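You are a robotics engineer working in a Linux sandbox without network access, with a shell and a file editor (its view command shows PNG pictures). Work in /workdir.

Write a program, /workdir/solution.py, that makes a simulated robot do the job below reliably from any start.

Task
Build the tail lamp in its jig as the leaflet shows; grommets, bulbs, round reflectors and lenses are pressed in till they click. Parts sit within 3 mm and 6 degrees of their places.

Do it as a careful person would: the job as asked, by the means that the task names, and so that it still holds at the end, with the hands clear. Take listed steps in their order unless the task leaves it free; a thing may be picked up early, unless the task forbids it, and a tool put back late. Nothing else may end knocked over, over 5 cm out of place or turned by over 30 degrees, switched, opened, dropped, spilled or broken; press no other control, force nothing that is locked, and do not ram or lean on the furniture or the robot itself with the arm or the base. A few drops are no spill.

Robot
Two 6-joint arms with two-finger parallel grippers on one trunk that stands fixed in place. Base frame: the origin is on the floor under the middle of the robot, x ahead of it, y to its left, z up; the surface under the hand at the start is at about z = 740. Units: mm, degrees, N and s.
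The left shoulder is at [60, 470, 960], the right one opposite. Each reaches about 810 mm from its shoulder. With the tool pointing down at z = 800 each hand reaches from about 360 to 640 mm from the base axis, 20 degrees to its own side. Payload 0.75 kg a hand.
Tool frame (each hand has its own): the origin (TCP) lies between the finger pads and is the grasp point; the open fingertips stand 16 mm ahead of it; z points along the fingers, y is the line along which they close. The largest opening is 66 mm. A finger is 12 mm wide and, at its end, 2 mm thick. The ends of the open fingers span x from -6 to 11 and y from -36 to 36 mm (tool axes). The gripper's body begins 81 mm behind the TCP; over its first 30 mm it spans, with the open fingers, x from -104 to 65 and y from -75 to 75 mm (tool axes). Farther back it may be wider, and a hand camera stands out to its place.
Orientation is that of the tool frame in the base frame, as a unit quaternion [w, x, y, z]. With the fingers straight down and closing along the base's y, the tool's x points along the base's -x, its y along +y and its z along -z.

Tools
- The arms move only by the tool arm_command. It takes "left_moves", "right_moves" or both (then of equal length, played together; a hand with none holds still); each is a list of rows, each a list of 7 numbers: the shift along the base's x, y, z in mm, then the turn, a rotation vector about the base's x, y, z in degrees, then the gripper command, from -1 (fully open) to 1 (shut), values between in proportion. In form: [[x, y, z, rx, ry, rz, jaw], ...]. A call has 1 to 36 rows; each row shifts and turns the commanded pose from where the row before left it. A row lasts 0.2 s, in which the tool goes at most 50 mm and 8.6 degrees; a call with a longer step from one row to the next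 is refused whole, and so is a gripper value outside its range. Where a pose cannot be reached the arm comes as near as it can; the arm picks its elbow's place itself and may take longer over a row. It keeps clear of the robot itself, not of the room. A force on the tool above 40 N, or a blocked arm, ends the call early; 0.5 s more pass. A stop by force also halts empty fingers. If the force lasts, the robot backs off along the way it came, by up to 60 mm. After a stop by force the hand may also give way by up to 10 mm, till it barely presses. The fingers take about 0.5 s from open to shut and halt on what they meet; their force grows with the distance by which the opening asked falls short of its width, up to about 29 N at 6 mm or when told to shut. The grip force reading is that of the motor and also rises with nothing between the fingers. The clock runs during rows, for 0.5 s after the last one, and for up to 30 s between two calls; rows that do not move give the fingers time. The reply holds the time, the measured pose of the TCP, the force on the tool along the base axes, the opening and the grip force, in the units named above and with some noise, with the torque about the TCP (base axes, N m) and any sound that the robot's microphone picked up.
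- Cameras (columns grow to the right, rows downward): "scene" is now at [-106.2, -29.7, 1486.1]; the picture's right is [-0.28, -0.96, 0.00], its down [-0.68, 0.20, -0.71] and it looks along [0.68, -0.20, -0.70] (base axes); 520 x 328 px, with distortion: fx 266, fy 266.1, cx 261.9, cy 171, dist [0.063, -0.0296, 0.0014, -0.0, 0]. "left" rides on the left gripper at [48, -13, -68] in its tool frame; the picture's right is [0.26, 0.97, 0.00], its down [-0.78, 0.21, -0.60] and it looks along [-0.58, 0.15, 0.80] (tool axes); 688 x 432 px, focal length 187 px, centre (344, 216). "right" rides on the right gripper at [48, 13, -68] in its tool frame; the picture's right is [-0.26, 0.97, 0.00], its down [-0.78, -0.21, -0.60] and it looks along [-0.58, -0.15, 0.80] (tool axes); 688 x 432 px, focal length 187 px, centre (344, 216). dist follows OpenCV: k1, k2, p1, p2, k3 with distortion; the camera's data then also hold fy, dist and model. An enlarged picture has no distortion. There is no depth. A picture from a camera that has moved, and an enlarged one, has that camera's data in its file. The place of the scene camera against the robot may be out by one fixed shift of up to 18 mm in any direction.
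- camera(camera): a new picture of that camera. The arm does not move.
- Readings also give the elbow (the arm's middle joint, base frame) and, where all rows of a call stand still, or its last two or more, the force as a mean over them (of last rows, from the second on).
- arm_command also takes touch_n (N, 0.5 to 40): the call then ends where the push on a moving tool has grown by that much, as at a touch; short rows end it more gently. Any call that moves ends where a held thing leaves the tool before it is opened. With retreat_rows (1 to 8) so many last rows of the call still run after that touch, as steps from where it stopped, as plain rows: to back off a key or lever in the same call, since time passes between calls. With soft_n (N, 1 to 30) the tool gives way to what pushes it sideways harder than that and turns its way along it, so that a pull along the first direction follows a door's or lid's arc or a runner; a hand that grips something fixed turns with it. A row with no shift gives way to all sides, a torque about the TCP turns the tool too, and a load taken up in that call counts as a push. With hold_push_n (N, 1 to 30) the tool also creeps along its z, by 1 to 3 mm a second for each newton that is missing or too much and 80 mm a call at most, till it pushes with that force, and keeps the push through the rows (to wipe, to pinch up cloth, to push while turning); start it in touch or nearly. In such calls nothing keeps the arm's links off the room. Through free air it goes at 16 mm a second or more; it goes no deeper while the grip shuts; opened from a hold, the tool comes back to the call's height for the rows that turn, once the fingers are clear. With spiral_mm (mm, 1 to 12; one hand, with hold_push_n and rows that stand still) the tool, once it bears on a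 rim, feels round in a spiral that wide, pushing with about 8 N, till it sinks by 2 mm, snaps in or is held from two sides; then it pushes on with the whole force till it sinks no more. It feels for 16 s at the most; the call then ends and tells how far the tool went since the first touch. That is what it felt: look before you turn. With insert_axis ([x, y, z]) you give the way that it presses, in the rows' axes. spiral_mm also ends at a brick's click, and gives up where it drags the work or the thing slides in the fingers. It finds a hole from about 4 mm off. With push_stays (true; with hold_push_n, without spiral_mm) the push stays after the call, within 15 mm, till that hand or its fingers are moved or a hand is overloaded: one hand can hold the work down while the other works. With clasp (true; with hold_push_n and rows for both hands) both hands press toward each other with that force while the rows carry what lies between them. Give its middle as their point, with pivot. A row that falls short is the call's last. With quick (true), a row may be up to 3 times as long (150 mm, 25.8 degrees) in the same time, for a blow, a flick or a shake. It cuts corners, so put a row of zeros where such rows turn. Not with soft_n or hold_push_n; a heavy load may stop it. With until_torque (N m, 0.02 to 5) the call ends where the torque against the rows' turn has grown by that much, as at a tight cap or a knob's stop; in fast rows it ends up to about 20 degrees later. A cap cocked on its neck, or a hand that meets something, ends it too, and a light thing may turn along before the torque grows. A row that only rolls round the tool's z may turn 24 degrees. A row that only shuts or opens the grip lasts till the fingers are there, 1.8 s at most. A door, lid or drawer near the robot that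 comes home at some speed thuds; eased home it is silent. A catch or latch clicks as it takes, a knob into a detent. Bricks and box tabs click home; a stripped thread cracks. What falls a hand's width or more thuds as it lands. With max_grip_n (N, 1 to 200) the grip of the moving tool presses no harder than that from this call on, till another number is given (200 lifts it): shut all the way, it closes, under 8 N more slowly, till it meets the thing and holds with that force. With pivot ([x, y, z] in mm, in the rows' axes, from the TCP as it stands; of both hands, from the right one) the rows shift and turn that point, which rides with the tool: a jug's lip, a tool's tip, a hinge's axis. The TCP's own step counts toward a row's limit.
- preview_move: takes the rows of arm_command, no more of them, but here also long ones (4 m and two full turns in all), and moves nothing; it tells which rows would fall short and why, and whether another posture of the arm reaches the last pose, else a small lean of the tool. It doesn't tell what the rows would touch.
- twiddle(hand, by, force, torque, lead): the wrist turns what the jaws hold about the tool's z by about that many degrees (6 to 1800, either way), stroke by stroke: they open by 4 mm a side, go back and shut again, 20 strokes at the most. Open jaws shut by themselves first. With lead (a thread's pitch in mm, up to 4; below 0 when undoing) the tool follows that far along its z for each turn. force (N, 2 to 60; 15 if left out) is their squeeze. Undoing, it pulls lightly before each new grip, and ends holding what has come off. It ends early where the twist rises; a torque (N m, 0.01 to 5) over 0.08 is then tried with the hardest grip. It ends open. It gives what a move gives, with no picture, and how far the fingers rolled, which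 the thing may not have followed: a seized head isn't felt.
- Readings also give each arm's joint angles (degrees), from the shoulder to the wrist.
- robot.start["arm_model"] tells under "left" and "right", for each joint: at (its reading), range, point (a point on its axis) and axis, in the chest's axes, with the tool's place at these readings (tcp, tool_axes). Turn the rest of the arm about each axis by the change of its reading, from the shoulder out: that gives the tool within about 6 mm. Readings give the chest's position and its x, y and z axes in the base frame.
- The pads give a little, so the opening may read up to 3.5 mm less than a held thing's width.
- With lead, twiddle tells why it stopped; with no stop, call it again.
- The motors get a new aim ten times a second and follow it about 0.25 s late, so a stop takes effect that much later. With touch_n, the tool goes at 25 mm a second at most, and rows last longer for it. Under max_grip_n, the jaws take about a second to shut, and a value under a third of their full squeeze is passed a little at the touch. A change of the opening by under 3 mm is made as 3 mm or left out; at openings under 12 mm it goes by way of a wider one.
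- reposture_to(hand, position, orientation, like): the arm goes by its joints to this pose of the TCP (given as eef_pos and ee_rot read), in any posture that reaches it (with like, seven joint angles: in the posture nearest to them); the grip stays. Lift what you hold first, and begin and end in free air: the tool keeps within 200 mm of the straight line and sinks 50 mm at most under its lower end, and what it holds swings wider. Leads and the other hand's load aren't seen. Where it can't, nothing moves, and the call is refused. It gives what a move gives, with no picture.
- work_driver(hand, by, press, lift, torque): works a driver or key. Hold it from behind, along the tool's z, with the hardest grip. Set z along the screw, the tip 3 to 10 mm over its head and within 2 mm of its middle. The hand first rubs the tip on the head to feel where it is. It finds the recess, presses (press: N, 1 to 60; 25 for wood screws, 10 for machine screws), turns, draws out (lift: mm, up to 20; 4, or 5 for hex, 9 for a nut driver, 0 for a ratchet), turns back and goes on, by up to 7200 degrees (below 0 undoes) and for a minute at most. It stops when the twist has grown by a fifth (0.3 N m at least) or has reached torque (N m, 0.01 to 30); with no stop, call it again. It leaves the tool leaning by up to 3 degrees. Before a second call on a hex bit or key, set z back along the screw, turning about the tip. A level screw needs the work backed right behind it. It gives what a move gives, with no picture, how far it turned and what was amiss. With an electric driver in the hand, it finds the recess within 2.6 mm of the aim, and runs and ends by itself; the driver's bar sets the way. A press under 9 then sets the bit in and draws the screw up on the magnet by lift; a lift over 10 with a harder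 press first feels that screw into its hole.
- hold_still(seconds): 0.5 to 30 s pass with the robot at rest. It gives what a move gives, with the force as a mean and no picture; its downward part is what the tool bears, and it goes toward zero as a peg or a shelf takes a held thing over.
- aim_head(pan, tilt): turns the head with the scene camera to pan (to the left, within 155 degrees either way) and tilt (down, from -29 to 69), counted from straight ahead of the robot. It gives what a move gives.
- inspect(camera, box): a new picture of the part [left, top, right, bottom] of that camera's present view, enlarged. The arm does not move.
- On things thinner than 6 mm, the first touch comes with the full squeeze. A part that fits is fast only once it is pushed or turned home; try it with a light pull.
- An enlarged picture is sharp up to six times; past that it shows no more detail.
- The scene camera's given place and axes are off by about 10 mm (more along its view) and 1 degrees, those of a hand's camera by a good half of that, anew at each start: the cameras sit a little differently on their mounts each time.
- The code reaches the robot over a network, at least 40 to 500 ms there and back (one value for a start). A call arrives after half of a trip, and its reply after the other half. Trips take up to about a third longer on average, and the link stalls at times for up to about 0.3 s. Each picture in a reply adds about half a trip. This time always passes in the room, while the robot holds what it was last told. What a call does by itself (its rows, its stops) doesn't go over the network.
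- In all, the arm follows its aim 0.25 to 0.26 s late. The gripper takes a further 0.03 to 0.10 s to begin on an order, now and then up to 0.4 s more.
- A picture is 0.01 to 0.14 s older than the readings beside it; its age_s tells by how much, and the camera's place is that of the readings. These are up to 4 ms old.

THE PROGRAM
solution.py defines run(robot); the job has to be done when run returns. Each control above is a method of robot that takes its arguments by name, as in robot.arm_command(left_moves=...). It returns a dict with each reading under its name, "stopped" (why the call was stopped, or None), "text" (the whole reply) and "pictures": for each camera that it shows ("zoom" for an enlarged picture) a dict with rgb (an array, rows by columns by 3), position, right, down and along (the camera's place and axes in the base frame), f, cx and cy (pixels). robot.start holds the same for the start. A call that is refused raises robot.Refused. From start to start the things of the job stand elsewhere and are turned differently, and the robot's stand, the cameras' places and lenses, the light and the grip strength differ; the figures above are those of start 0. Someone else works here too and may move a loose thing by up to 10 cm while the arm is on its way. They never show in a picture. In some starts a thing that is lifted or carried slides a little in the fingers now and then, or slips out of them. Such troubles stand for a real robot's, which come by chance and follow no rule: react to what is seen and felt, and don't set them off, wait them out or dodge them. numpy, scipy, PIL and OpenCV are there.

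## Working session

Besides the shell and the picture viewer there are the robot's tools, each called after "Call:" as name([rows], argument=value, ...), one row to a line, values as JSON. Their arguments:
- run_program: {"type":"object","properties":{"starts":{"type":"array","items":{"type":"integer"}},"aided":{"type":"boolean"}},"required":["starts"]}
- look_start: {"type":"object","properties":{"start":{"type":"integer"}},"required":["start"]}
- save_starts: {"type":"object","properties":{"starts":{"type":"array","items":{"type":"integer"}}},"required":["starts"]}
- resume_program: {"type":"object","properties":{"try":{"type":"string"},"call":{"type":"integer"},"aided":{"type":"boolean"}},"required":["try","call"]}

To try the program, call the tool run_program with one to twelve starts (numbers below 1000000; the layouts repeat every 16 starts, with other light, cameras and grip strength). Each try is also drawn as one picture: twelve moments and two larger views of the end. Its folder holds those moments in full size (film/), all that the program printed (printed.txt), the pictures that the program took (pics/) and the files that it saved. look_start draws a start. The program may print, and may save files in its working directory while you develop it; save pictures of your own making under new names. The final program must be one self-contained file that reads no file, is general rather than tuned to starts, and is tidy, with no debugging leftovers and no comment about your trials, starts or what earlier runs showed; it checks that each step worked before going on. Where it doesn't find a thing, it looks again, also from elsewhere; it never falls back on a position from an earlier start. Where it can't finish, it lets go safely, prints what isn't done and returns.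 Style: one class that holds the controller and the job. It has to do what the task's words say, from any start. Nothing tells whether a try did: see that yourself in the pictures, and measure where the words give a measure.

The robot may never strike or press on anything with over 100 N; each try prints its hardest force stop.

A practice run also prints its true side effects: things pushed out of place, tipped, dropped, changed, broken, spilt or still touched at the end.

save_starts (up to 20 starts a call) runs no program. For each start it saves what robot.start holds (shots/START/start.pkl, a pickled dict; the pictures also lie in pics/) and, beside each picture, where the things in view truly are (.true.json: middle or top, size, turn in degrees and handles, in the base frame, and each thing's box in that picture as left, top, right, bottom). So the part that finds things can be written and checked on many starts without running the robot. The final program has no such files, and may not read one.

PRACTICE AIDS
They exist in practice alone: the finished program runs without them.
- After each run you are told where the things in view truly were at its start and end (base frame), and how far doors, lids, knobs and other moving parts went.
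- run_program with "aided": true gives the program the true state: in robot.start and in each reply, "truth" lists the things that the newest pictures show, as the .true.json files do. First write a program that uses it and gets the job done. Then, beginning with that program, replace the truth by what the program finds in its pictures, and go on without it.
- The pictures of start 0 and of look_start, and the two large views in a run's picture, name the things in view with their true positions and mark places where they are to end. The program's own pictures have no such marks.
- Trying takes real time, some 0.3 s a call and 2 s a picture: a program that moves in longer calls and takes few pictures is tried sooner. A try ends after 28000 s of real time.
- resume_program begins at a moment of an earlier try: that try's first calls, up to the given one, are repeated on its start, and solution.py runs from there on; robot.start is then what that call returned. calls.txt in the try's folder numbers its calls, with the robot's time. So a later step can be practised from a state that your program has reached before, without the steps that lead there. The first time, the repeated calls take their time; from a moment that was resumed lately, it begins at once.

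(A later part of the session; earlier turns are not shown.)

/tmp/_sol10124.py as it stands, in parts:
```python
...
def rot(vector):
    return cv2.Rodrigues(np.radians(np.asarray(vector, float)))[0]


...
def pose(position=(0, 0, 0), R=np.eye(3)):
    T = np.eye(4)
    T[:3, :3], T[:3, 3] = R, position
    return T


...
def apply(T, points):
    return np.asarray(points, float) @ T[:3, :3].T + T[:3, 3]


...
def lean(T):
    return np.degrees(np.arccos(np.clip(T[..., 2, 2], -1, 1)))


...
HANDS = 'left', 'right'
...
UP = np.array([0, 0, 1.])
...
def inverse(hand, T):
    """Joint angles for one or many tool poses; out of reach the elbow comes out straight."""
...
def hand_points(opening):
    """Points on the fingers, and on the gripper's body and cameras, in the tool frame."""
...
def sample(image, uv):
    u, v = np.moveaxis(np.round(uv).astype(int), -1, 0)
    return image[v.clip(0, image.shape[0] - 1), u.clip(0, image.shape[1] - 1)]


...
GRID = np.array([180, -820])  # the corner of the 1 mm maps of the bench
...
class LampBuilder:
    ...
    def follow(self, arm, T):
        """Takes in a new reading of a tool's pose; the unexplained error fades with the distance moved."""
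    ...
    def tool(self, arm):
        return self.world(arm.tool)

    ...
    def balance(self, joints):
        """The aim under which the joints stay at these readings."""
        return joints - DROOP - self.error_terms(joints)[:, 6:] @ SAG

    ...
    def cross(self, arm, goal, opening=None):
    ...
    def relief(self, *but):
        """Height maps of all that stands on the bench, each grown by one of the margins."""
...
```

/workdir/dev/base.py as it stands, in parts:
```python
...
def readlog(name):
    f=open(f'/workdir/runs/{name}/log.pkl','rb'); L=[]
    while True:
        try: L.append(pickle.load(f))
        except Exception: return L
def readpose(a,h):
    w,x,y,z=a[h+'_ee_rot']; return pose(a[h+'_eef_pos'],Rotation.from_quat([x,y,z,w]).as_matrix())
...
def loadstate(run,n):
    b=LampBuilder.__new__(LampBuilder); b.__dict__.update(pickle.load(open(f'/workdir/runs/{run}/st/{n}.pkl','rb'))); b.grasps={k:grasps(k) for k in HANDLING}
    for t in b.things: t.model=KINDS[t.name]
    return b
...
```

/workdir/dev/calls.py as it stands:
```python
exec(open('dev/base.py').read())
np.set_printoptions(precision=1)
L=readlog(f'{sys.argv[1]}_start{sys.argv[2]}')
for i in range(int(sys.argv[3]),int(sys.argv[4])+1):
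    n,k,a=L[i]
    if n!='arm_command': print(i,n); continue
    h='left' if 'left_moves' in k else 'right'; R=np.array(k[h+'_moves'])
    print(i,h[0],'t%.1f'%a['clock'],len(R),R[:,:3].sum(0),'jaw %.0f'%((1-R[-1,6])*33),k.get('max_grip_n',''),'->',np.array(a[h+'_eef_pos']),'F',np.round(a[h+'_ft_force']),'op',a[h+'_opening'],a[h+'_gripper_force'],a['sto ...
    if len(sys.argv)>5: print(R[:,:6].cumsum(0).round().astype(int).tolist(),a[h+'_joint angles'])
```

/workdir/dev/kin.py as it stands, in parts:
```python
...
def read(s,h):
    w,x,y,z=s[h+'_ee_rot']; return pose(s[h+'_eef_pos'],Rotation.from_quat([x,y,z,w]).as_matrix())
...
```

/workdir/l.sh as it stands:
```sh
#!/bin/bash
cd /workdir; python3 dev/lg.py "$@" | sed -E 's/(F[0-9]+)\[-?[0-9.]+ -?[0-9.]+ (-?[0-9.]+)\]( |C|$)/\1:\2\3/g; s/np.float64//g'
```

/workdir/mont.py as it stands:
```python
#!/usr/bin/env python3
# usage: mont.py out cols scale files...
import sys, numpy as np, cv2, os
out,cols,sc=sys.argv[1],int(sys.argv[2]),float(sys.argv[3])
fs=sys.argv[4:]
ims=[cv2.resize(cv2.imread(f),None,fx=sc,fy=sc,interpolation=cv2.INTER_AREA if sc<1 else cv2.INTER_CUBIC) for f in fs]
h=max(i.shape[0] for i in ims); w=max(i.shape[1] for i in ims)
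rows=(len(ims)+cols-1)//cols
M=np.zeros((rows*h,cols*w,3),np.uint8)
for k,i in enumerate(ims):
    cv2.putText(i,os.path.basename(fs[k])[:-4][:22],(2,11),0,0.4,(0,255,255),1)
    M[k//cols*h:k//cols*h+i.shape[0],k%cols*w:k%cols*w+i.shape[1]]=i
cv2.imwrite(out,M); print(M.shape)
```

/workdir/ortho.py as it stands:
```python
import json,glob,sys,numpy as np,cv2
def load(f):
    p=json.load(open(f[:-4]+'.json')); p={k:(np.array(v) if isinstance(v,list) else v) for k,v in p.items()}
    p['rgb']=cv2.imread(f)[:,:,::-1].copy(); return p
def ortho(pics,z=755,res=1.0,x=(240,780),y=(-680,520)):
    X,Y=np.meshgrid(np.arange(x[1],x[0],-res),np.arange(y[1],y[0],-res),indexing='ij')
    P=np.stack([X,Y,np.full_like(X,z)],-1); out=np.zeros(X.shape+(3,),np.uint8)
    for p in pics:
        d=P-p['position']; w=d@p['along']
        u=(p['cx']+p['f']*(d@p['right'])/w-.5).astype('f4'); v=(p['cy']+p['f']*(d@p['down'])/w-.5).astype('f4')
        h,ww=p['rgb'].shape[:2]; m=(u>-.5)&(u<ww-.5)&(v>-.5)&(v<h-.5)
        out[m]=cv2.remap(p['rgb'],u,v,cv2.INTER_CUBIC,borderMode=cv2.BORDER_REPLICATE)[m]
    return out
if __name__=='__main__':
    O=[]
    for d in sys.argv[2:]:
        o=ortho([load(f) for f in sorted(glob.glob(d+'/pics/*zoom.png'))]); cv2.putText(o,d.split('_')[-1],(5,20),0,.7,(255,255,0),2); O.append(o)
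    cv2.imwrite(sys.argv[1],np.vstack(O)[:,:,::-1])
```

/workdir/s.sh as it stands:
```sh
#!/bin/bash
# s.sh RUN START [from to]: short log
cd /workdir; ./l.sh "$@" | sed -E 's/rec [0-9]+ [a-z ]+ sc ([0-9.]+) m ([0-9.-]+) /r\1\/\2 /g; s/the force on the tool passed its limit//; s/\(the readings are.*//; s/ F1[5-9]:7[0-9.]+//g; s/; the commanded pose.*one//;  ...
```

View /workdir/v/b.png

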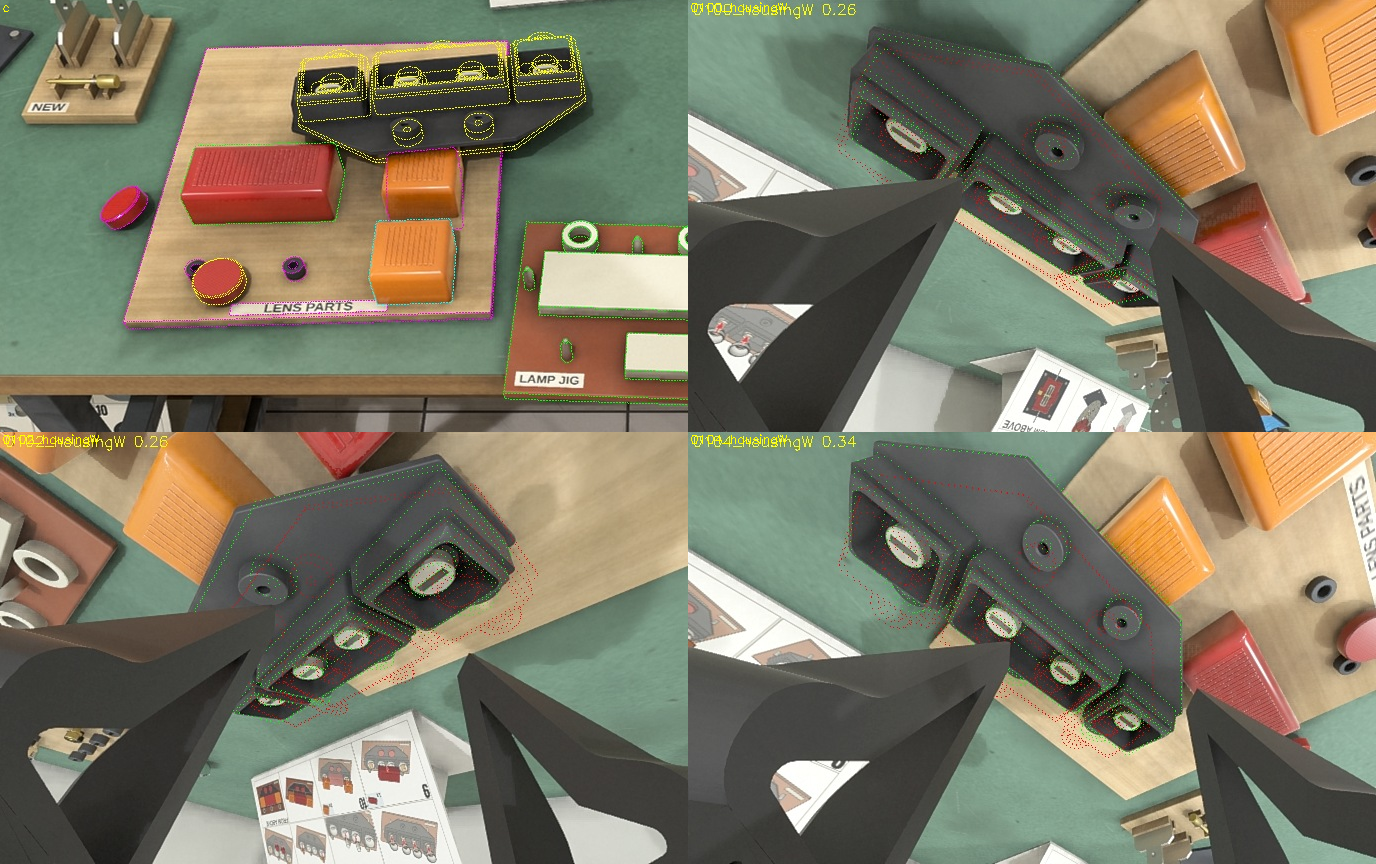

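```bash
cd /workdir && for f in $(grep -l "left the tool" runs/0*/dbg.txt); do echo $f $(awk '/^TAKE/{n++; t=$2" "$3} /^!!.*left the tool/{print "take#" n, t, "call", $2}' $f); done; ls -d runs/02[3-8]* | wc -l; grep -l thud runs/0*/dbg.txt; ./s.sh 028 52 | cut -c1-330 | grep -B3 -A1 SETBACK | head -60
```

```text
runs/023_start2/dbg.txt take#1 housing left call 58
runs/025_start36/dbg.txt take# call 148
runs/025_start37/dbg.txt take#6 grommet right call 484
runs/026_start36/dbg.txt take#9 collar right call 346
runs/026_start37/dbg.txt take#21 red lens call 805
runs/028_start49/dbg.txt take#1 housing left call 86
46
runs/023_start8/dbg.txt
 NIS22
@36 EXAM bowl [436 -55 772] lean 82 cost 4.1 right r0.51/0.12 lean 45 moved [6.3 2.5 -2.5] r0.53/0.04 lean 114 moved [-13.7 1.5 2.9] r0.61/0.39 lean 74 moved [5.3 11.6 -2.4]
SETBACK 42 the bowl is not where it was seen
SLIDE left [575 3.2] -14 -> [470 18.2] 10 grip 60 51.9 33.0 SLID [468.3 7.8] 6
--
hover 355 [0 1 17.3] F0:14.3 F4:12 F7:8.4 F10:2.6 F14:1.4 DONE collar tries 1 t=703 [0.3 0.9 1.1] e[0.6 4.7 1.5] tilt 6/0
@366 EXAM collar [401 -292 762] lean 0 cost 6.8 right r0.64/0.88 lean 0 moved [-0.2 0.6 -0.7] r0.67/0.91 lean 0 moved [-1.5 0.5 2.2] e[1.1 3.8 -0.9] tilt 0/0
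TAKE collar right w13 cost 0.8 gtilt 23 slant 22 seat [0 48] grip 377 11.7 33.3
SETBACK 380 the collar lies awkwardly in the fingers F2:763.2
@398 EXAM collar [397 -131 752] lean 0 cost 7.7 left r0.66/0.85 lean 1 moved [-0.9 -3.9 0.2] e[1.8 2.1 0.1] tilt 1/0
--
hover 453 [-0.7 -1.3 15.2] F0:13.8 F4:9.6 F7:6.1 F10:3.2 F14:0.2
PRESS 464 [1.5 -1.4 0.9] 7.1 F4:792.7 F8:792.6 F12:792.5 F14:792.6 slant 14 left
PRESS 478 [1.6 -1.1 0.9] 6.9 F4:792.7 F8:792.6 F12:792.4 F14:792.3 slant 14 left
SETBACK 490 the collar is not home
@500 EXAM collar [542 64 775] lean 7 cost 6.8 left NIS20 r0.61/0.35 lean 15 moved [-2.9 0 2.8] NIS45 r0.67/0.90 lean 0 moved [-1.5 3.9 4] e[0.8 4.1 -0.2] tilt 1/0
--
TAKE bowl right w42 cost 0.9 gtilt 30 slant 36 seat [92 0] grip 648 40.6 33.1
hover 657 [-0.5 -0.4 11.4] F0:6.5 F4:4.4 F7:1.9 F10:1.8 DONE bowl tries 1 t=1268 [-0.2 -0.2 -0.1] e[-0.6 4.8 -0.2] tilt 0/0
@667 EXAM bowl [707 -178 757] lean 21 cost 7.7 right r0.00/0.05 lean 0 moved [3 0.1 -3.9] r0.70/0.72 lean 22 moved [0.3 -0.2 0.4] r0.56/0.37 lean 22 moved [-4.5 -8.1 8.4]
SETBACK 673 the bowl is not where it was seen
@683 EXAM bowl [825 -154 763] lean 98 cost inf right r0.58/0.15 lean 73 moved [38.8 24.2 -3.3] r0.58/0.15 lean 145 moved [-16.6 -7.7 0.3] r0.57/0.12 lean 74 moved [31.4 20.2 -3.3]
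SETBACK 689 the bowl is not where it was seen
@699 EXAM bowl [338 -81 773] lean 97 cost 5.9 left r0.42/0.12 lean 69 moved [-13.5 -28 -14] r0.49/0.16 lean 111 moved [-2.7 6.1 1.8] r0.35/0.08 lean 73 moved [7.6 -0.1 -3.5]
SETBACK 705 the bowl is not where it was seen survey 715 missing ['bowl']
@715 survey 723 missing ['bowl'] r0.29/0.07 lean 179 moved [162.8 -248.6 -10.6] r0.16/-0.00 lean 72 moved [93.8 -317.7 -4.8] r0.12/0.00 lean 67 moved [100.6 -249 -5.7] r0.20/0.01 lean 61 moved [107.2 -170.6 -5.3] r0.28/0.06 lean 179 moved [162.7 -322.9 -10.6] r0.31/0.11 lean 180 moved [162.6 -174.8 -10.9] r0.15/-0.00 lean 68 mov
SETBACK 744 the bowl is not where it was seen survey 754 missing ['bowl']
@754 survey 762 missing ['bowl'] r0.21/0.09 lean 65 moved [163 236 3.6] r0.20/0.10 lean 71 moved [86.3 147 4.3] r0.19/-0.03 lean 69 moved [92.2 235 4] r0.18/0.01 lean 61 moved [102.1 306.9 4] r0.23/0.02 lean 180 moved [160.7 153.7 -1.4] r0.28/0.08 lean 179 moved [157.3 301.8 -1.1] r0.17/0.07 lean 71 moved [235.8 190.2 4.3] r0.20
TAKE bowl right w42 cost 3.5 gtilt 38 slant 30 seat [27 0]
SETBACK 776 the bowl is not where it was seen survey 786 missing ['bowl']
END quit
```

```bash
cd /workdir && awk '/^STATE 667/,/^STATE 683/' runs/028_start52/dbg.txt | cut -c1-130; awk '/^STATE 715/,0' runs/028_start52/dbg.txt | grep -v "sc 0.[0-3][0-9] m" | cut -c1-130; python3 mont.py v/b.png 3 .75 runs/028_start52/o/06{69,71,73}_Rbowl.jpg runs/028_start52/o/07{40,42,44}_Rbowl.jpg runs/028_start52/o/077*bowl*.jpg
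```

```text
STATE 667 t=1268
EXAM bowl [ 707. -178.  757.] lean 21 cost 7.7 right
  see 669 bulb tray sc 0.70 innov [-0.5 -0.2  1.3 -0.   0.3  0.2] sd [1.1 1.  1.  0.3 0.3 0.3]
  rec 669 bowl sc 0.00 m 0.05 lean 0 moved [ 3.   0.1 -3.9]
  see 671 bulb tray sc 0.74 innov [-0.2  0.3  1.1  0.2  0.7  0.2] sd [1.1 1.  1.1 0.3 0.3 0.3]
  rec 671 bowl sc 0.70 m 0.72 lean 22 moved [ 0.3 -0.2  0.4]
  see 673 bulb tray sc 0.61 innov [ 0.1 -0.6  1.3 -0.3  0.6  0.1] sd [1.  0.9 0.9 0.3 0.3 0.3]
  see 673 housing sc 0.52 innov [ 0.7 -0.1  0.1  0.3 -0.1 -0. ] sd [0.9 0.6 0.9 0.2 0.1 0.2]
  rec 673 bowl sc 0.56 m 0.37 lean 22 moved [-4.5 -8.1  8.4]
SETBACK 673 the bowl is not where it was seen
survey 683 missing []
STATE 683 t=1298
STATE 715 t=1375
survey 723 missing ['bowl']
  see 725 bulb tray sc 0.64 innov [ 0.1  0.3  1.3  0.2 -0.3 -0.1] sd [1.3 1.3 1.1 0.3 0.3 0.3]
  see 725 housing sc 0.54 innov [-0.1 -0.2 -0.5  0.1  0.1 -0.2] sd [0.9 0.5 1.2 0.2 0.2 0.2]
  see 728 bulb tray sc 0.76 innov [ 0.8  0.3  0.3  0.1 -0.  -0.2] sd [1.2 1.2 0.9 0.3 0.3 0.3]
  see 731 bulb tray sc 0.48 innov [-0.4 -0.1  1.2 -0.   0.  -0.3] sd [1.3 1.7 1.7 0.3 0.3 0.3]
  see 731 housing sc 0.34 innov [ 0.3  0.3 -0.3  0.1  0.1 -0. ] sd [1.2 0.5 1.2 0.2 0.2 0.2]
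  see 734 housing sc 0.59 innov [-0.   0.6 -0.5 -0.   0.1  0.1] sd [1.4 1.2 1.2 0.3 0.3 0.3]
  see 734 jig sc 0.72 innov [ 0.  -0.5 -0.2 -0.2 -0.2  0. ] sd [0.3 0.5 0.6 0.2 0.2 0.2]
  rec 735 bowl sc 0.45 m 0.07 lean 64 moved [157.5   6.   11.9]
  rec 735 bowl sc 0.46 m 0.18 lean 179 moved [413.  -80.  -19.1]
  rec 735 bowl sc 0.53 m 0.30 lean 65 moved [90.  -6.7 11.8]
  see 737 bulb tray sc 0.76 innov [ 0.  -0.5  1.1  0.   0.  -0.1] sd [1.5 1.3 1.3 0.3 0.3 0.3]
  rec 738 bowl sc 0.55 m 0.24 lean 54 moved [ 344.3 -563.4  -13.5]
  rec 738 bowl sc 0.68 m 0.16 lean 102 moved [   4.6 -465.7   -9.2]
  rec 738 bowl sc 0.85 m 0.53 lean 102 moved [   5.1 -477.    -9.3]
  rec 738 bowl sc 0.47 m 0.01 lean 54 moved [  30.2 -567.8  -13.5]
  rec 738 bowl sc 0.41 m 0.23 lean 61 moved [ 373.7 -565.9  -13.9]
  rec 738 bowl sc 0.47 m 0.10 lean 54 moved [ 310.6 -563.4  -13.5]
EXAM bowl [ 343. -558.  763.] lean 102 cost 6.4 right
  rec 740 bowl sc 0.44 m 0.13 lean 56 moved [ 9.3 -5.6 -4.3]
SETBACK 744 the bowl is not where it was seen
survey 754 missing ['bowl']
STATE 754 t=1478
survey 762 missing ['bowl']
  see 764 bulb tray sc 0.65 innov [-0.4  0.4  0.9  0.1  0.  -0.1] sd [1.3 1.3 1.  0.3 0.3 0.3]
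  see 764 housing sc 0.53 innov [-0.4  0.4 -1.5 -0.3 -0.1  0.2] sd [0.8 0.4 1.1 0.2 0.2 0.2]
  see 767 bulb tray sc 0.74 innov [ 0.9  0.3  0.1 -0.   0.  -0.1] sd [1.2 1.2 0.9 0.3 0.3 0.3]
  rec 768 bowl sc 0.60 m 0.41 lean 68 moved [251.7 114.3   3.7]
EXAM bowl [ 594. -444.  768.] lean 68 cost 3.1 right
  see 770 bulb tray sc 0.62 innov [-0.3  1.8  2.5  0.6 -0.1  0.2] sd [1.  1.  0.9 0.3 0.3 0.3]
  rec 770 bowl sc 0.48 m 0.10 lean 138 moved [-6.6 23.2  4.8]
  see 772 bulb tray sc 0.72 innov [ 0.3  0.   0.5  0.1  0.3 -0.2] sd [1.  0.9 0.9 0.3 0.3 0.3]
  see 774 bulb tray sc 0.67 innov [ 0.5  0.5  3.4  0.6  0.4 -0. ] sd [1.1 1.  0.9 0.3 0.3 0.3]
  rec 774 bowl sc 0.60 m 0.45 lean 65 moved [-8.3  1.4 -0.7]
   e[-120.5 -260.2   10.1] tilt 65/22
TAKE bowl right w42 cost 3.5 gtilt 38 slant 30 seat [27.  0.] stop None
  see 776 bowl sc 0.09 innov [ -2.2  -2.3   2.6  -0.4  -0.4 -14.1] sd [ 1.1  1.1  1.   0.3  0.6 10. ]
  see 776 bowl sc 0.14 innov [ -7.   -4.2   1.7   1.  -14.4  -0.1] sd [ 6.3  3.1  5.6  0.5  7.3 10.6]
SETBACK 776 the bowl is not where it was seen
survey 786 missing ['bowl']
STATE 786 t=1555
END quit
(1296, 1548, 3)
```

View /workdir/v/b.png

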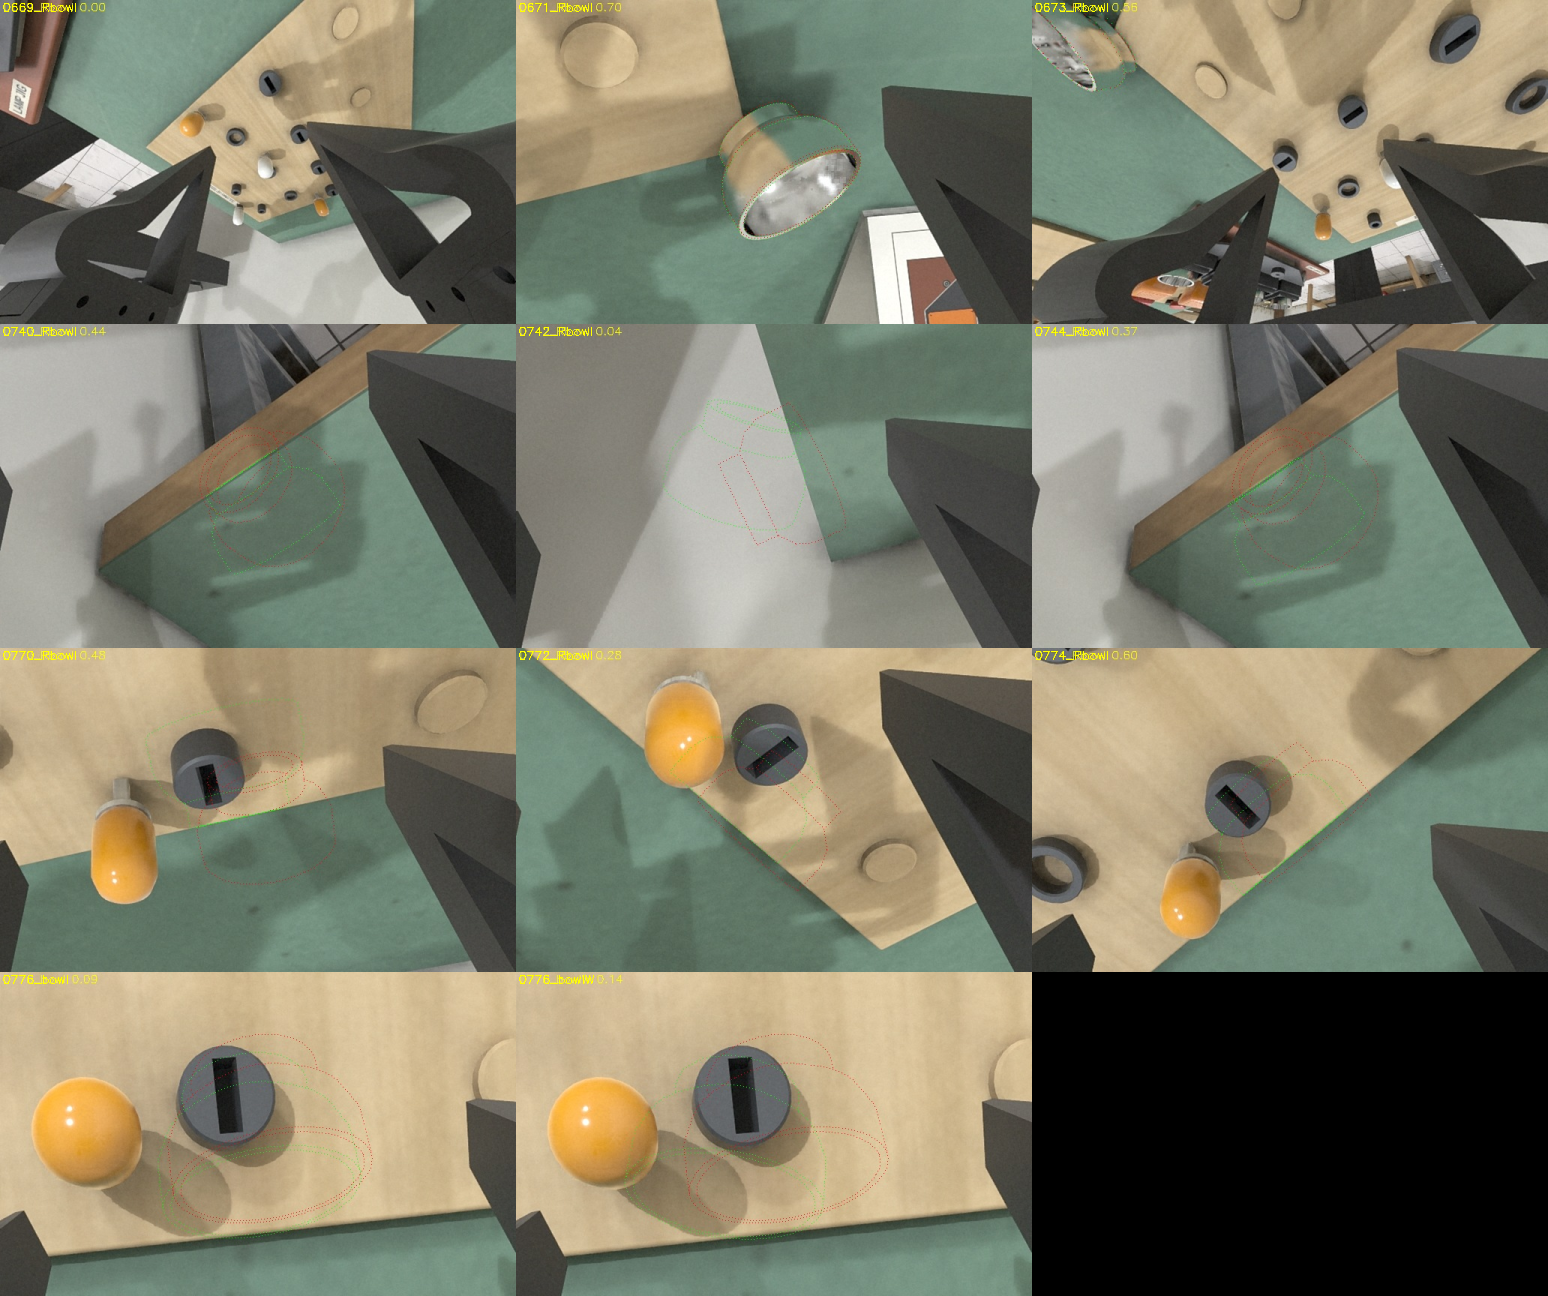

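```bash
cd /workdir && for s in 48 51 63; do echo "== $s"; ./s.sh 028 $s | cut -c1-250 | grep -B2 -A2 "SETBACK.*collar" | grep -v "^--" | uniq; done; ./s.sh 028 58 | cut -c1-300 | grep -B4 -A2 "fell short"; ./s.sh 028 48 | cut -c1-250 | grep -B2 -A2 "SETBACK.*red"
```

```text
== 48
@324 EXAM collar [467 -219 747] lean 72 cost 3.4 right r0.80/0.95 lean 71 moved [-0.5 3.6 0.8] r0.69/0.74 lean 71 moved [-0.3 -2.1 0.1] e[-6.8 -0.1 1] tilt 71/71
TAKE collar right w13 cost 2.1 gtilt 30 slant 41 seat [-92 48]
SETBACK 342 the fingers did not get round the collar
@352 EXAM collar [466 -216 748] lean 69 cost 2.1 right r0.74/0.86 lean 70 moved [0.6 0.3 -0.1] r0.65/0.69 lean 71 moved [0 -0.3 0.2] e[-6.5 -0.5 0.6] tilt 70/71
TAKE collar right w13 cost 2.2 gtilt 30 slant 41 seat [-92 48]
SETBACK 372 the fingers did not get round the collar
@382 EXAM collar [466 -216 748] lean 69 cost 2.0 right r0.72/0.83 lean 70 moved [0.4 1.7 -0.1] r0.74/0.81 lean 71 moved [-0.1 -1.8 0.3] e[-6.2 0.8 0.2] tilt 70/71
TAKE collar right w13 cost 2.1 gtilt 30 slant 41 seat [-92 48]
SETBACK 402 the fingers did not get round the collar
@412 EXAM collar [467 -217 748] lean 67 cost 1.3 right r0.72/0.82 lean 70 moved [-0.6 1.7 -0.5] r0.65/0.74 lean 70 moved [0.1 -0.7 0.1] e[-6.3 0.4 0.5] tilt 70/71
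TAKE collar right w13 cost 2.0 gtilt 30 slant 40 seat [-92 48] grip 426 16.4 33.6
SETBACK 426 the fingers did not close on the collar
@438 EXAM collar [467 -217 749] lean 64 cost 1.2 right r0.69/0.80 lean 70 moved [0.1 2.1 -0.8] r0.67/0.74 lean 71 moved [-0.3 -0.9 0.2] e[-7 0.9 0.4] tilt 70/71
TAKE collar right w13 cost 2.1 gtilt 30 slant 40 seat [-92 48] grip 452 11.5 32.9 NIS39
== 51
@312 EXAM collar [339 -253 761] lean 0 cost 0.6 right r0.76/0.51 lean 1 moved [-1 1.9 -0.1] e[-4.3 -1.4 -0.8] tilt 1/0
TAKE collar right w13 cost 0.6 gtilt 23 slant 22 seat [-92 48] grip 320 16.1 32.7
SETBACK 320 the fingers did not close on the collar
@332 EXAM collar [339 -254 761] lean 0 cost 0.6 right r0.75/0.67 lean 1 moved [-1.2 1.5 0] e[-4.2 -1.4 -0.9] tilt 1/0
TAKE collar right w13 cost 0.6 gtilt 23 slant 22 seat [-92 48] grip 339 11.8 33.1
== 63
@287 EXAM collar [607 -476 756] lean 69 cost 5.8 right r0.33/0.23 lean 72 moved [-2.6 -5.3 1.3] r0.53/0.51 lean 71 moved [8.1 -5.5 -7.8] r0.62/0.66 lean 71 moved [-0.9 0.9 1.4] e[-2.4 1.1 0.6] tilt 70/71
TAKE collar right w13 cost 5.8 gtilt 75 slant 5 seat [92 48] stop (([526., -606., 744]), 71) grip 302 16.4 32.9
SETBACK 302 the fingers did not close on the collar
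@314 EXAM collar [605 -479 757] lean 70 cost 5.8 right r0.29/0.17 lean 73 moved [-1.4 -3.3 0.3] r0.19/0.02 lean 104 moved [-3.5 -11.1 2] r0.65/0.74 lean 70 moved [9.1 -6.7 -8.9] e[-3 -0.3 -0.8] tilt 70/70
TAKE collar right w13 cost 5.8 gtilt 75 slant 6 seat [92 48] stop (([526., -606., 744]), 71) grip 325 11.5 32.9 F2:750.7
@333 EXAM collar [533 -597 748] lean 71 cost 1.8 right r0.73/0.76 lean 71 moved [-1 0.6 -0.5] r0.70/0.80 lean 71 moved [0.1 -0.3 0] e[-3.3 0.4 0.9] tilt 71/71
TAKE collar right w13 cost 1.8 gtilt 30 slant 41 seat [92 48] grip 345 16.1 32.8
SETBACK 345 the fingers did not close on the collar
@357 EXAM collar [532 -595 748] lean 70 cost 2.0 right r0.72/0.75 lean 71 moved [0.2 -0.6 0.1] r0.71/0.78 lean 71 moved [-0.3 -0.3 0] e[-3 -0.1 -0.1] tilt 70/70
TAKE collar right w13 cost 1.9 gtilt 30 slant 40 seat [92 48] grip 369 11.5 32.7
hover 377 [0.1 0.2 9.9] F0:9.5 F4:9.5 F7:9.3
hover 382 [-0.3 -0.1 9.3] F0:8.4 F4:4.4 F7:1.3 F10:1.3 DONE bowl tries 2 t=617 [-0.3 -0.1 0.1] e[3.8 0.6 0.5] tilt 0/0
@392 EXAM bowl [554 -485 758] lean 65 cost 5.7 right NIS19 r0.72/0.93 lean 66 moved [-0.7 0.9 0] r0.69/0.81 lean 66 moved [0.8 -1 1.2] e[3.3 0.1 0.5] tilt 66/66
TAKE bowl right w42 cost 5.6 gtilt -45 slant 21 seat [-27 0] stop (([348., 84., 740]), 0) grip 404 40.6 32.9
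SETBACK 406 the right hand fell short of its place F2:773.3
@425 EXAM bowl [312 70 774] lean 65 cost 2.2 right r0.55/0.65 lean 64 moved [-0.4 -2.6 -15.4] r0.67/0.75 lean 66 moved [1.3 0.8 -1.6] NIS76 e[4.4 -0.6 0] tilt 66/66
TAKE bowl right w42 cost 4.4 gtilt 38 slant 29 seat [-27 0] grip 438 40.3 33.1
@792 EXAM red lens [402 216 767] lean 0 cost 2.3 left e[-7.3 -1.2 -0.8] yaw 91/91 tilt 0/0
TAKE red lens left w56 cost 2.3 gtilt 30 slant 30 seat [0 0]
SETBACK 796 the red lens is not where it was seen
@806 EXAM red lens [498 189 768] lean 0 cost 2.3 left e[-7.1 -0.5 -0.6] yaw 91/91 tilt 0/0
TAKE red lens left w56 cost 2.3 gtilt 30 slant 30 seat [0 0] grip 814 54.9 33.3
```

```bash
cd /workdir && awk '/^STATE 324/,/^SETBACK 342/' runs/028_start48/dbg.txt | cut -c1-120 | tail -9; python3 dev/calls.py 028 48 329 343; echo; awk '/^STATE 412/,/^SETBACK 426/' runs/028_start48/dbg.txt | grep -E "set|grip"; awk '/^STATE 312/,/^SETBACK 320/' runs/028_start51/dbg.txt | cut -c1-120| tail -7; awk '/^STATE 287/,/^SETBACK 345/' runs/028_start63/dbg.txt | grep -E "set|grip|TAKE"; python3 dev/calls.py 028 58 404 408; python3 - <<'E'
exec(open('dev/base.py').read())
L=readlog('028_start58'); print({k:v for k,v in L[406][2].items() if 'reach' in k or 'right_joint' in k})
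E
python3 mont.py v/b.png 3 .75 runs/028_start48/o/03{26_Rcollar,28_Rcollar,30_collar}.jpg runs/028_start51/o/031{4_Rcollar,6_collar}.jpg runs/028_start63/o/0339_collar.jpg
```

```text
   e[-6.8 -0.1  1. ] tilt 71/71
TAKE collar right w13 cost 2.1 gtilt 30 slant 41 seat [-92.  48.] stop None
  see 330 collar sc 0.68 innov [ 0.3 -0.3 -0.8  0.6  0.   0.9] sd [ 1.2  1.1  1.2  0.6  0.7 10. ]
  see 330 collar sc 0.68 innov [ 0.3 -0.3 -0.8  0.5 -0.  -2.3] sd [ 6.3  2.7  5.8  0.9  7.6 10.3]
  set 331 1 [ 0.3 -0.6  0.2]
  set 335 4 [-1.9  6.   2.1]
  set 338 3 [ 0.9 -2.9 -0.4]
  set 342 4 [0.2 5.4 2.4]
SETBACK 342 the fingers did not get round the collar
329 r t510.9 22 [ 36.   37.  -27.9] jaw 66  -> [ 480.4 -230.9  787.9] F [-5. -0.  1.] op 65.8 0.1  
330 inspect
331 r t512.4 3 [  1.5  -2.5 -19.7] jaw 22  -> [ 481.5 -233.   768. ] F [-6. -2.  2.] op 22.0 0.1  
332 r t513.6 3 [ -4.5   2.8 -16.2] jaw 22  -> [ 477.6 -226.8  756. ] F [-5. -0.  4.] op 22.0 0.2  
333 r t514.6 2 [-1.9 -6.1 -3. ] jaw 22  -> [ 477.  -226.1  754. ] F [0. 5. 4.] op 22.0 0.0  
334 r t515.6 2 [ 5.2 -0.1  3.7] jaw 22  -> [ 477.8 -226.9  754.6] F [-5.  1.  5.] op 22.0 0.0  
335 r t516.6 2 [-2.7 -2.3 -2.6] jaw 22  -> [ 478.2 -226.9  754.8] F [2. 4. 4.] op 22.0 0.1  
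336 r t517.8 3 [ 5.2  0.3 26.2] jaw 22  -> [ 483.2 -238.5  765.3] F [ 4.  1. -4.] op 22.0 0.1  
337 r t518.8 2 [-0.8  5.1  0.5] jaw 22  -> [ 483.3 -235.8  767.1] F [ 6.  2. -3.] op 22.0 0.0  
338 r t519.8 2 [-3.4  0.9 -1.9] jaw 22  -> [ 482.1 -235.3  767.5] F [ 5.  0. -2.] op 22.0 0.0  
339 r t521.0 3 [ -1.1   0.4 -22.7] jaw 22  -> [ 478.3 -229.2  756.2] F [-6.  1.  4.] op 22.0 0.1  
340 r t522.0 2 [-0.1 -5.3 -2. ] jaw 22  -> [ 479.6 -228.1  755.7] F [-2.  3.  6.] op 22.0 0.1  
341 r t523.0 2 [-0.5 -1.9 -0.6] jaw 22  -> [ 477.3 -229.2  755.8] F [-6.  3.  7.] op 22.0 0.0  
342 r t523.9 2 [3.4 0.5 0.6] jaw 22  -> [ 480.2 -227.7  755.1] F [-3.  3.  6.] op 22.0 0.1  
343 r t525.1 3 [-1.6  5.4 40.6] jaw 22  -> [ 480.  -232.9  779.9] F [ 4.  2. -3.] op 22.0 0.0  

  set 421 3 [ 3.1 -7.3 -2.2]
  set 425 4 [-1.9  3.3  0.6]
  grip 426 16.4 33.6
TAKE collar right w13 cost 0.6 gtilt 23 slant 22 seat [-92.  48.] stop None
  see 316 collar sc 0.65 innov [ 0.7 -1.5  0.7 -0.2 -0.7  1.7] sd [ 1.2  1.3  1.   1.   1.  10. ]
  see 316 collar sc 0.65 innov [ 0.5 -1.3  0.5  0.6  0.  -7.4] sd [ 6.1  6.1  1.8  1.   1.  12.8]
  set 318 2 [-0.3  0.   0.3]
  set 319 1 [ 0.1  0.  -1. ]
  grip 320 16.1 32.7
SETBACK 320 the fingers did not close on the collar
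TAKE collar right w13 cost 5.8 gtilt 75 slant 5 seat [92. 48.] stop (array([ 526., -606.,  744.]), 71)
  set 297 2 [-0.3 -0.5 -0.3]
  set 301 4 [-0.1  1.3 -0. ]
  grip 302 16.4 32.9
TAKE collar right w13 cost 5.8 gtilt 75 slant 6 seat [92. 48.] stop (array([ 526., -606.,  744.]), 71)
  set 323 1 [0.3 1.9 0.5]
  set 324 1 [ 0.3 -0.   0.6]
  grip 325 11.5 32.9
  set 329 1 [ 0.4 -0.7 -0.6]
TAKE collar right w13 cost 1.8 gtilt 30 slant 41 seat [92. 48.] stop None
  set 340 1 [-0.4 -0.9 -0.1]
  set 344 4 [-0.7 -1.9  0.7]
  grip 345 16.1 32.8
404 r t640.2 3 [0. 0. 0.] jaw 0 200 -> [ 548.5 -495.4  772.7] F [ 1. -0.  0.] op 40.6 32.9  
405 r t641.6 4 [-0.4 -3.5 31.8] jaw 0  -> [ 548.1 -495.6  801.3] F [-0. -1. -3.] op 40.6 33.2  
406 r t647.4 28 [-223.9  590.4  -15.2] jaw 0  -> [329.8  88.9 836.4] F [0. 0. 4.] op 40.6 32.8  
407 r t649.2 5 [-3.2  3.7 88.4] jaw 0  -> [331.   85.3 899. ] F [ 0.  2. -3.] op 40.6 33.2  
408 r t653.6 17 [-20.5 -18.8 -91.8] jaw 0  -> [307.6  70.7 830.5] F [ 0. -0.  1.] op 40.6 33.3  
{'right_joint angles': [76.3, 51.6, 0.0, 62.8, -52.0, 55.4, -87.5], 'right hand out of reach, approached as far as the arm can': "row 25 (row 25: the arm would meet the robot's body; short by 7.0 mm and 0.0 degrees)"}
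(648, 1548, 3)
```

View /workdir/v/b.png

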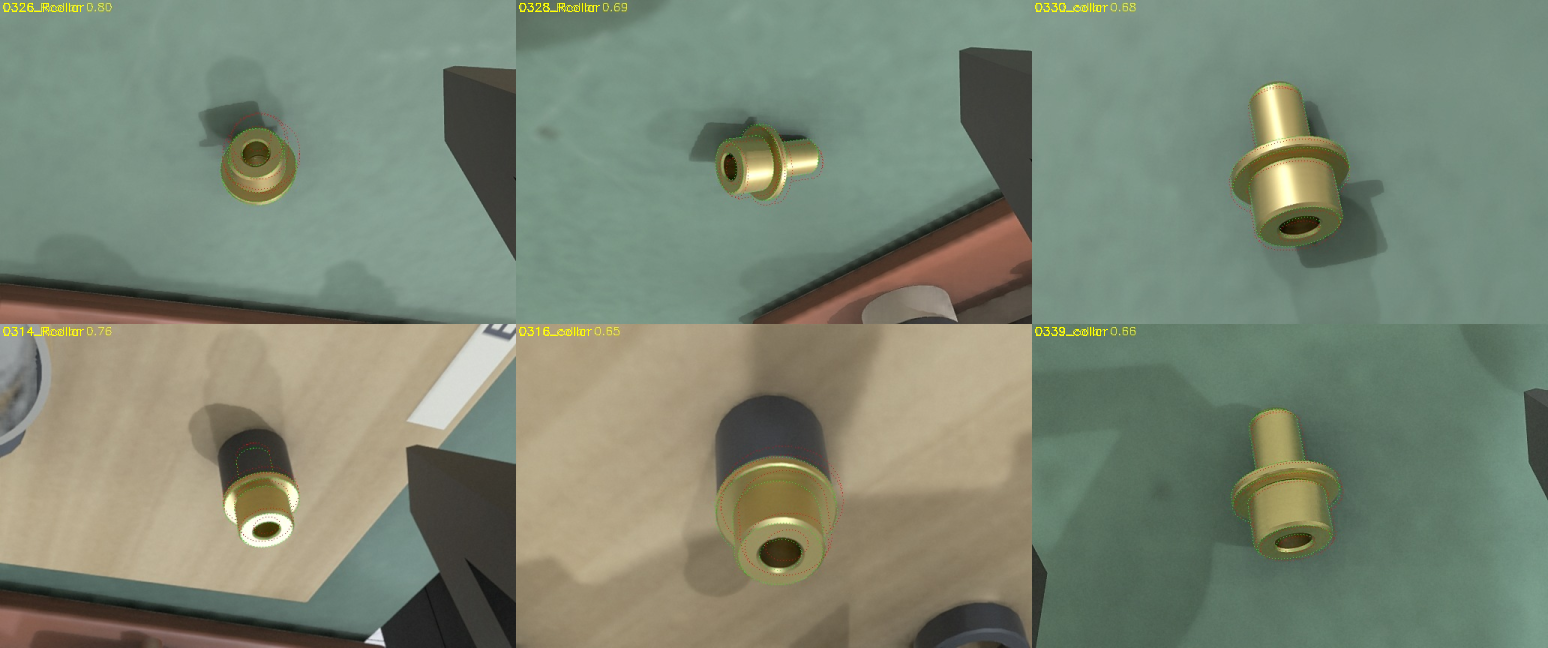

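```bash
cd /workdir && cat > dev/t29.py <<'E'
exec(open('dev/base.py').read())
run,st,a,z,h=sys.argv[1],int(sys.argv[2]),int(sys.argv[3]),int(sys.argv[4]),sys.argv[5]
L=readlog(run); b=loadstate(run,st); aim=b.arms[h].aim.copy()
for n in range(st+1,z+1):
    name,k,r=L[n]
    if h+'_moves' in k:
        for row in k[h+'_moves']: aim=pose(aim[:3,3]+row[:3],rot(row[3:6])@aim[:3,:3])
        if n>=a:
            q=inverse(h,readpose(r,h)); b.follow(b.arms[h],readpose(r,h)); tip=apply(b.tool(b.arms[h]),hand_points(r[h+'_opening'])[0])[:,2].min(); body=apply(b.tool(b.arms[h]),hand_points(20)[1]); 
            print(n,q.round(1),'aim-bal',(inverse(h,aim)-b.balance(q)).round(1),'tip %.1f'%tip,body[body[:,2].argmin()].round(),np.round(r[h+'_moment'],2))
E
python3 dev/t29.py 028_start48 324 329 343 right; python3 - <<'E'
import cv2
a=cv2.imread('/workdir/runs/028_start48/o/0352_survey.jpg'); cv2.imwrite('/workdir/v/b.png',a[100:600,600:1500])
E
```

```text
329 [15.3 47.7 77.8 38.9 72.7 56.9] aim-bal [-0.   0.8 -0.8 -0.3 -0.   0.6] tip 777.6 [ 562. -348.  795.] [-0.05 -0.01  0.03]
331 [14.9 50.5 77.  39.4 71.8 55.2] aim-bal [-0.1  0.6 -0.6 -0.3 -0.2  0.6] tip 759.5 [ 564. -350.  774.] [-0.07  0.07  0.01]
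332 [15.8 51.9 76.7 39.6 70.9 54.5] aim-bal [-0.4  0.9 -0.1 -0.4 -0.6  0.2] tip 747.4 [ 561. -343.  762.] [-0.44 -0.13 -0.04]
333 [15.9 51.9 77.1 39.7 70.1 54.6] aim-bal [-1.2  0.9  0.2 -0.5  0.1  0.9] tip 745.3 [ 560. -342.  761.] [-0.77 -0.43  0.23]
334 [15.8 52.  76.8 39.5 70.4 54.8] aim-bal [-1.3  0.8 -0.4 -0.4  0.1  0.8] tip 745.9 [ 561. -343.  761.] [-0.4  -0.3   0.07]
335 [15.8 52.  76.7 39.5 70.5 55. ] aim-bal [-1.4  0.8  0.3 -0.5 -0.   0.8] tip 746.1 [ 561. -343.  762.] [-0.6  -0.27  0.3 ]
336 [14.3 50.8 76.9 39.1 71.8 56.1] aim-bal [-0.  -1.   0.2 -0.4  0.   0.9] tip 756.5 [ 563. -357.  771.] [ 0.06 -0.07 -0.01]
337 [14.7 50.5 76.8 39.  71.7 56. ] aim-bal [ 0.3 -0.8  0.1 -0.3 -0.1  0.8] tip 758.4 [ 564. -354.  774.] [0.05 0.06 0.02]
338 [14.8 50.4 76.9 39.  71.8 56.3] aim-bal [ 0.3 -0.5  0.3 -0.1  0.1  0.7] tip 758.7 [ 563. -353.  774.] [ 0.02 -0.12  0.03]
339 [15.6 51.8 76.8 39.3 70.8 55.6] aim-bal [-0.5  0.9 -0.1  0.1 -0.5 -0.4] tip 747.4 [ 561. -346.  763.] [-0.47 -0.16 -0.01]
340 [15.6 51.9 76.8 39.7 70.4 55.5] aim-bal [-1.1  0.9  0.3 -0.3 -0.1 -0.4] tip 747.0 [ 561. -346.  762.] [-0.76 -0.23 -0.17]
341 [15.6 51.8 76.9 39.3 70.9 55.2] aim-bal [-1.2  1.   0.2 -0.3 -0.4 -0.2] tip 747.0 [ 560. -346.  762.] [-0.77 -0.38 -0.08]
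342 [15.6 51.9 76.8 39.8 70.1 55.1] aim-bal [-1.3  1.  -0.  -0.5  0.1 -0.1] tip 746.4 [ 562. -345.  762.] [-0.79 -0.33 -0.25]
343 [15.  48.6 77.9 39.1 72.2 56.9] aim-bal [-0.1 -1.   0.2 -0.4  0.2  0.8] tip 771.2 [ 561. -351.  787.] [ 0.07 -0.09 -0.02]
```

View /workdir/v/b.png

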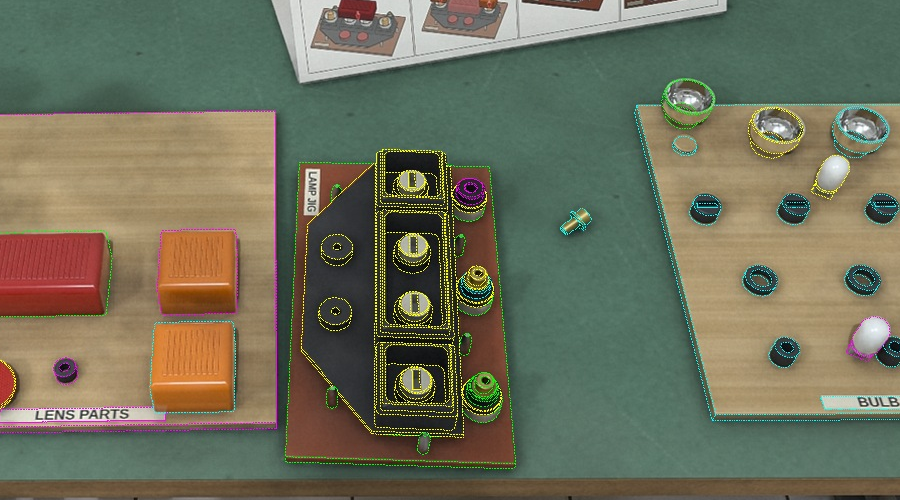

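```bash
cd /workdir && cat > dev/t30.py <<'E'
exec(open('dev/base.py').read())
body=hand_points(20)[1]
for d in sorted(glob.glob('runs/02[678]_*')):
    run=d[5:]; L=readlog(run); sts=sorted(int(os.path.basename(f)[:-4]) for f in glob.glob(d+'/st/*'))
    for st,en in zip(sts,sts[1:]):
        b=loadstate(run,st); H=None; best=None
        for n in range(st+1,en):
            name,k,r=L[n]
            for h in HANDS:
                if h+'_moves' in k and len(k[h+'_moves'])<5:
                    b.follow(b.arms[h],readpose(r,h)); T=b.tool(b.arms[h]); P=apply(T,body)
                    if P[:,2].min()>800: continue
                    if H is None: H=b.relief()[0]
                    c=P[:,2]-sample(H.T,P[:,:2]-GRID); i=c.argmin()
                    lever=np.cross(P[i]-T[:3,3],UP)/1000; f=np.array(r[h+'_moment'])@lever/(lever@lever)
                    if c[i]<24 and (best is None or c[i]<best[0]): best=(c[i],n,h,body[i].round(),round(180-lean(T)),round(f,1),round(P[i,2]))
        if best: print(run,'%.1f'%best[0],*best[1:])
E
python3 dev/t30.py | sort -k2 -n | head -32
```

```text
028_start58 3.8 436 right [-92.  11. -96.] 29 -0.2 806
026_start42 5.4 566 right [-105.   22.  -96.] 46 -0.3 745
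028_start58 6.1 594 right [-105.   22.  -96.] 46 0.0 746
026_start37 7.3 697 right [-105.  -22.  -96.] 45 -0.5 756
027_start41 7.7 606 right [-105.  -22.  -96.] 45 -0.1 748
028_start63 8.0 664 right [-105.   22.  -96.] 45 -0.2 748
028_start63 8.7 583 right [-105.  -22.  -96.] 45 -0.4 749
028_start59 9.0 410 right [-105.  -22.  -96.] 32 0.6 811
026_start47 9.9 586 right [-105.  -22.  -96.] 45 0.4 750
027_start44 10.3 309 right [-105.   22.  -96.] 41 -0.4 759
028_start48 10.6 372 right [-105.   22.  -96.] 41 6.8 760
028_start52 10.6 234 right [ 58. -25. -65.] 53 -0.1 751
026_start47 11.0 346 right [-105.   22.  -96.] 41 4.7 760
028_start48 11.0 400 right [-105.   22.  -96.] 41 6.7 760
026_start47 11.6 373 right [-105.   22.  -96.] 41 0.7 761
028_start48 11.7 333 right [-105.   22.  -96.] 41 6.1 761
028_start48 11.8 422 right [-105.   22.  -96.] 41 4.5 761
028_start63 11.9 343 right [-105.   22.  -96.] 41 5.4 761
028_start48 12.0 448 right [-105.   22.  -96.] 41 5.9 761
026_start43 12.5 735 left [ 58. -25. -65.] 52 0.6 752
026_start47 12.6 326 right [-105.   11.  -96.] 42 0.2 762
026_start36 12.7 115 right [ 58.  25. -65.] 53 -0.0 753
028_start63 13.1 368 right [-105.   11.  -96.] 41 -0.2 762
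027_start38 13.6 221 right [ 58.  25. -65.] 54 -0.4 754
026_start47 15.6 680 right [ 67. -25. -78.] 59 -0.2 765
027_start45 15.8 541 right [-105.  -22.  -96.] 46 -0.3 756
028_start53 16.5 510 right [-105.   22.  -96.] 45 -0.2 756
028_start52 16.9 277 left [-26. -75. -81.] 42 0.2 809
026_start43 17.6 752 left [-105.   22.  -96.] 45 -0.8 758
028_start51 18.7 639 left [-105.   22.  -96.] 37 -0.4 768
028_start51 18.8 583 right [-92. -22. -96.] 40 0.2 780
028_start52 18.8 533 right [-105.  -22.  -96.] 41 0.1 759
```

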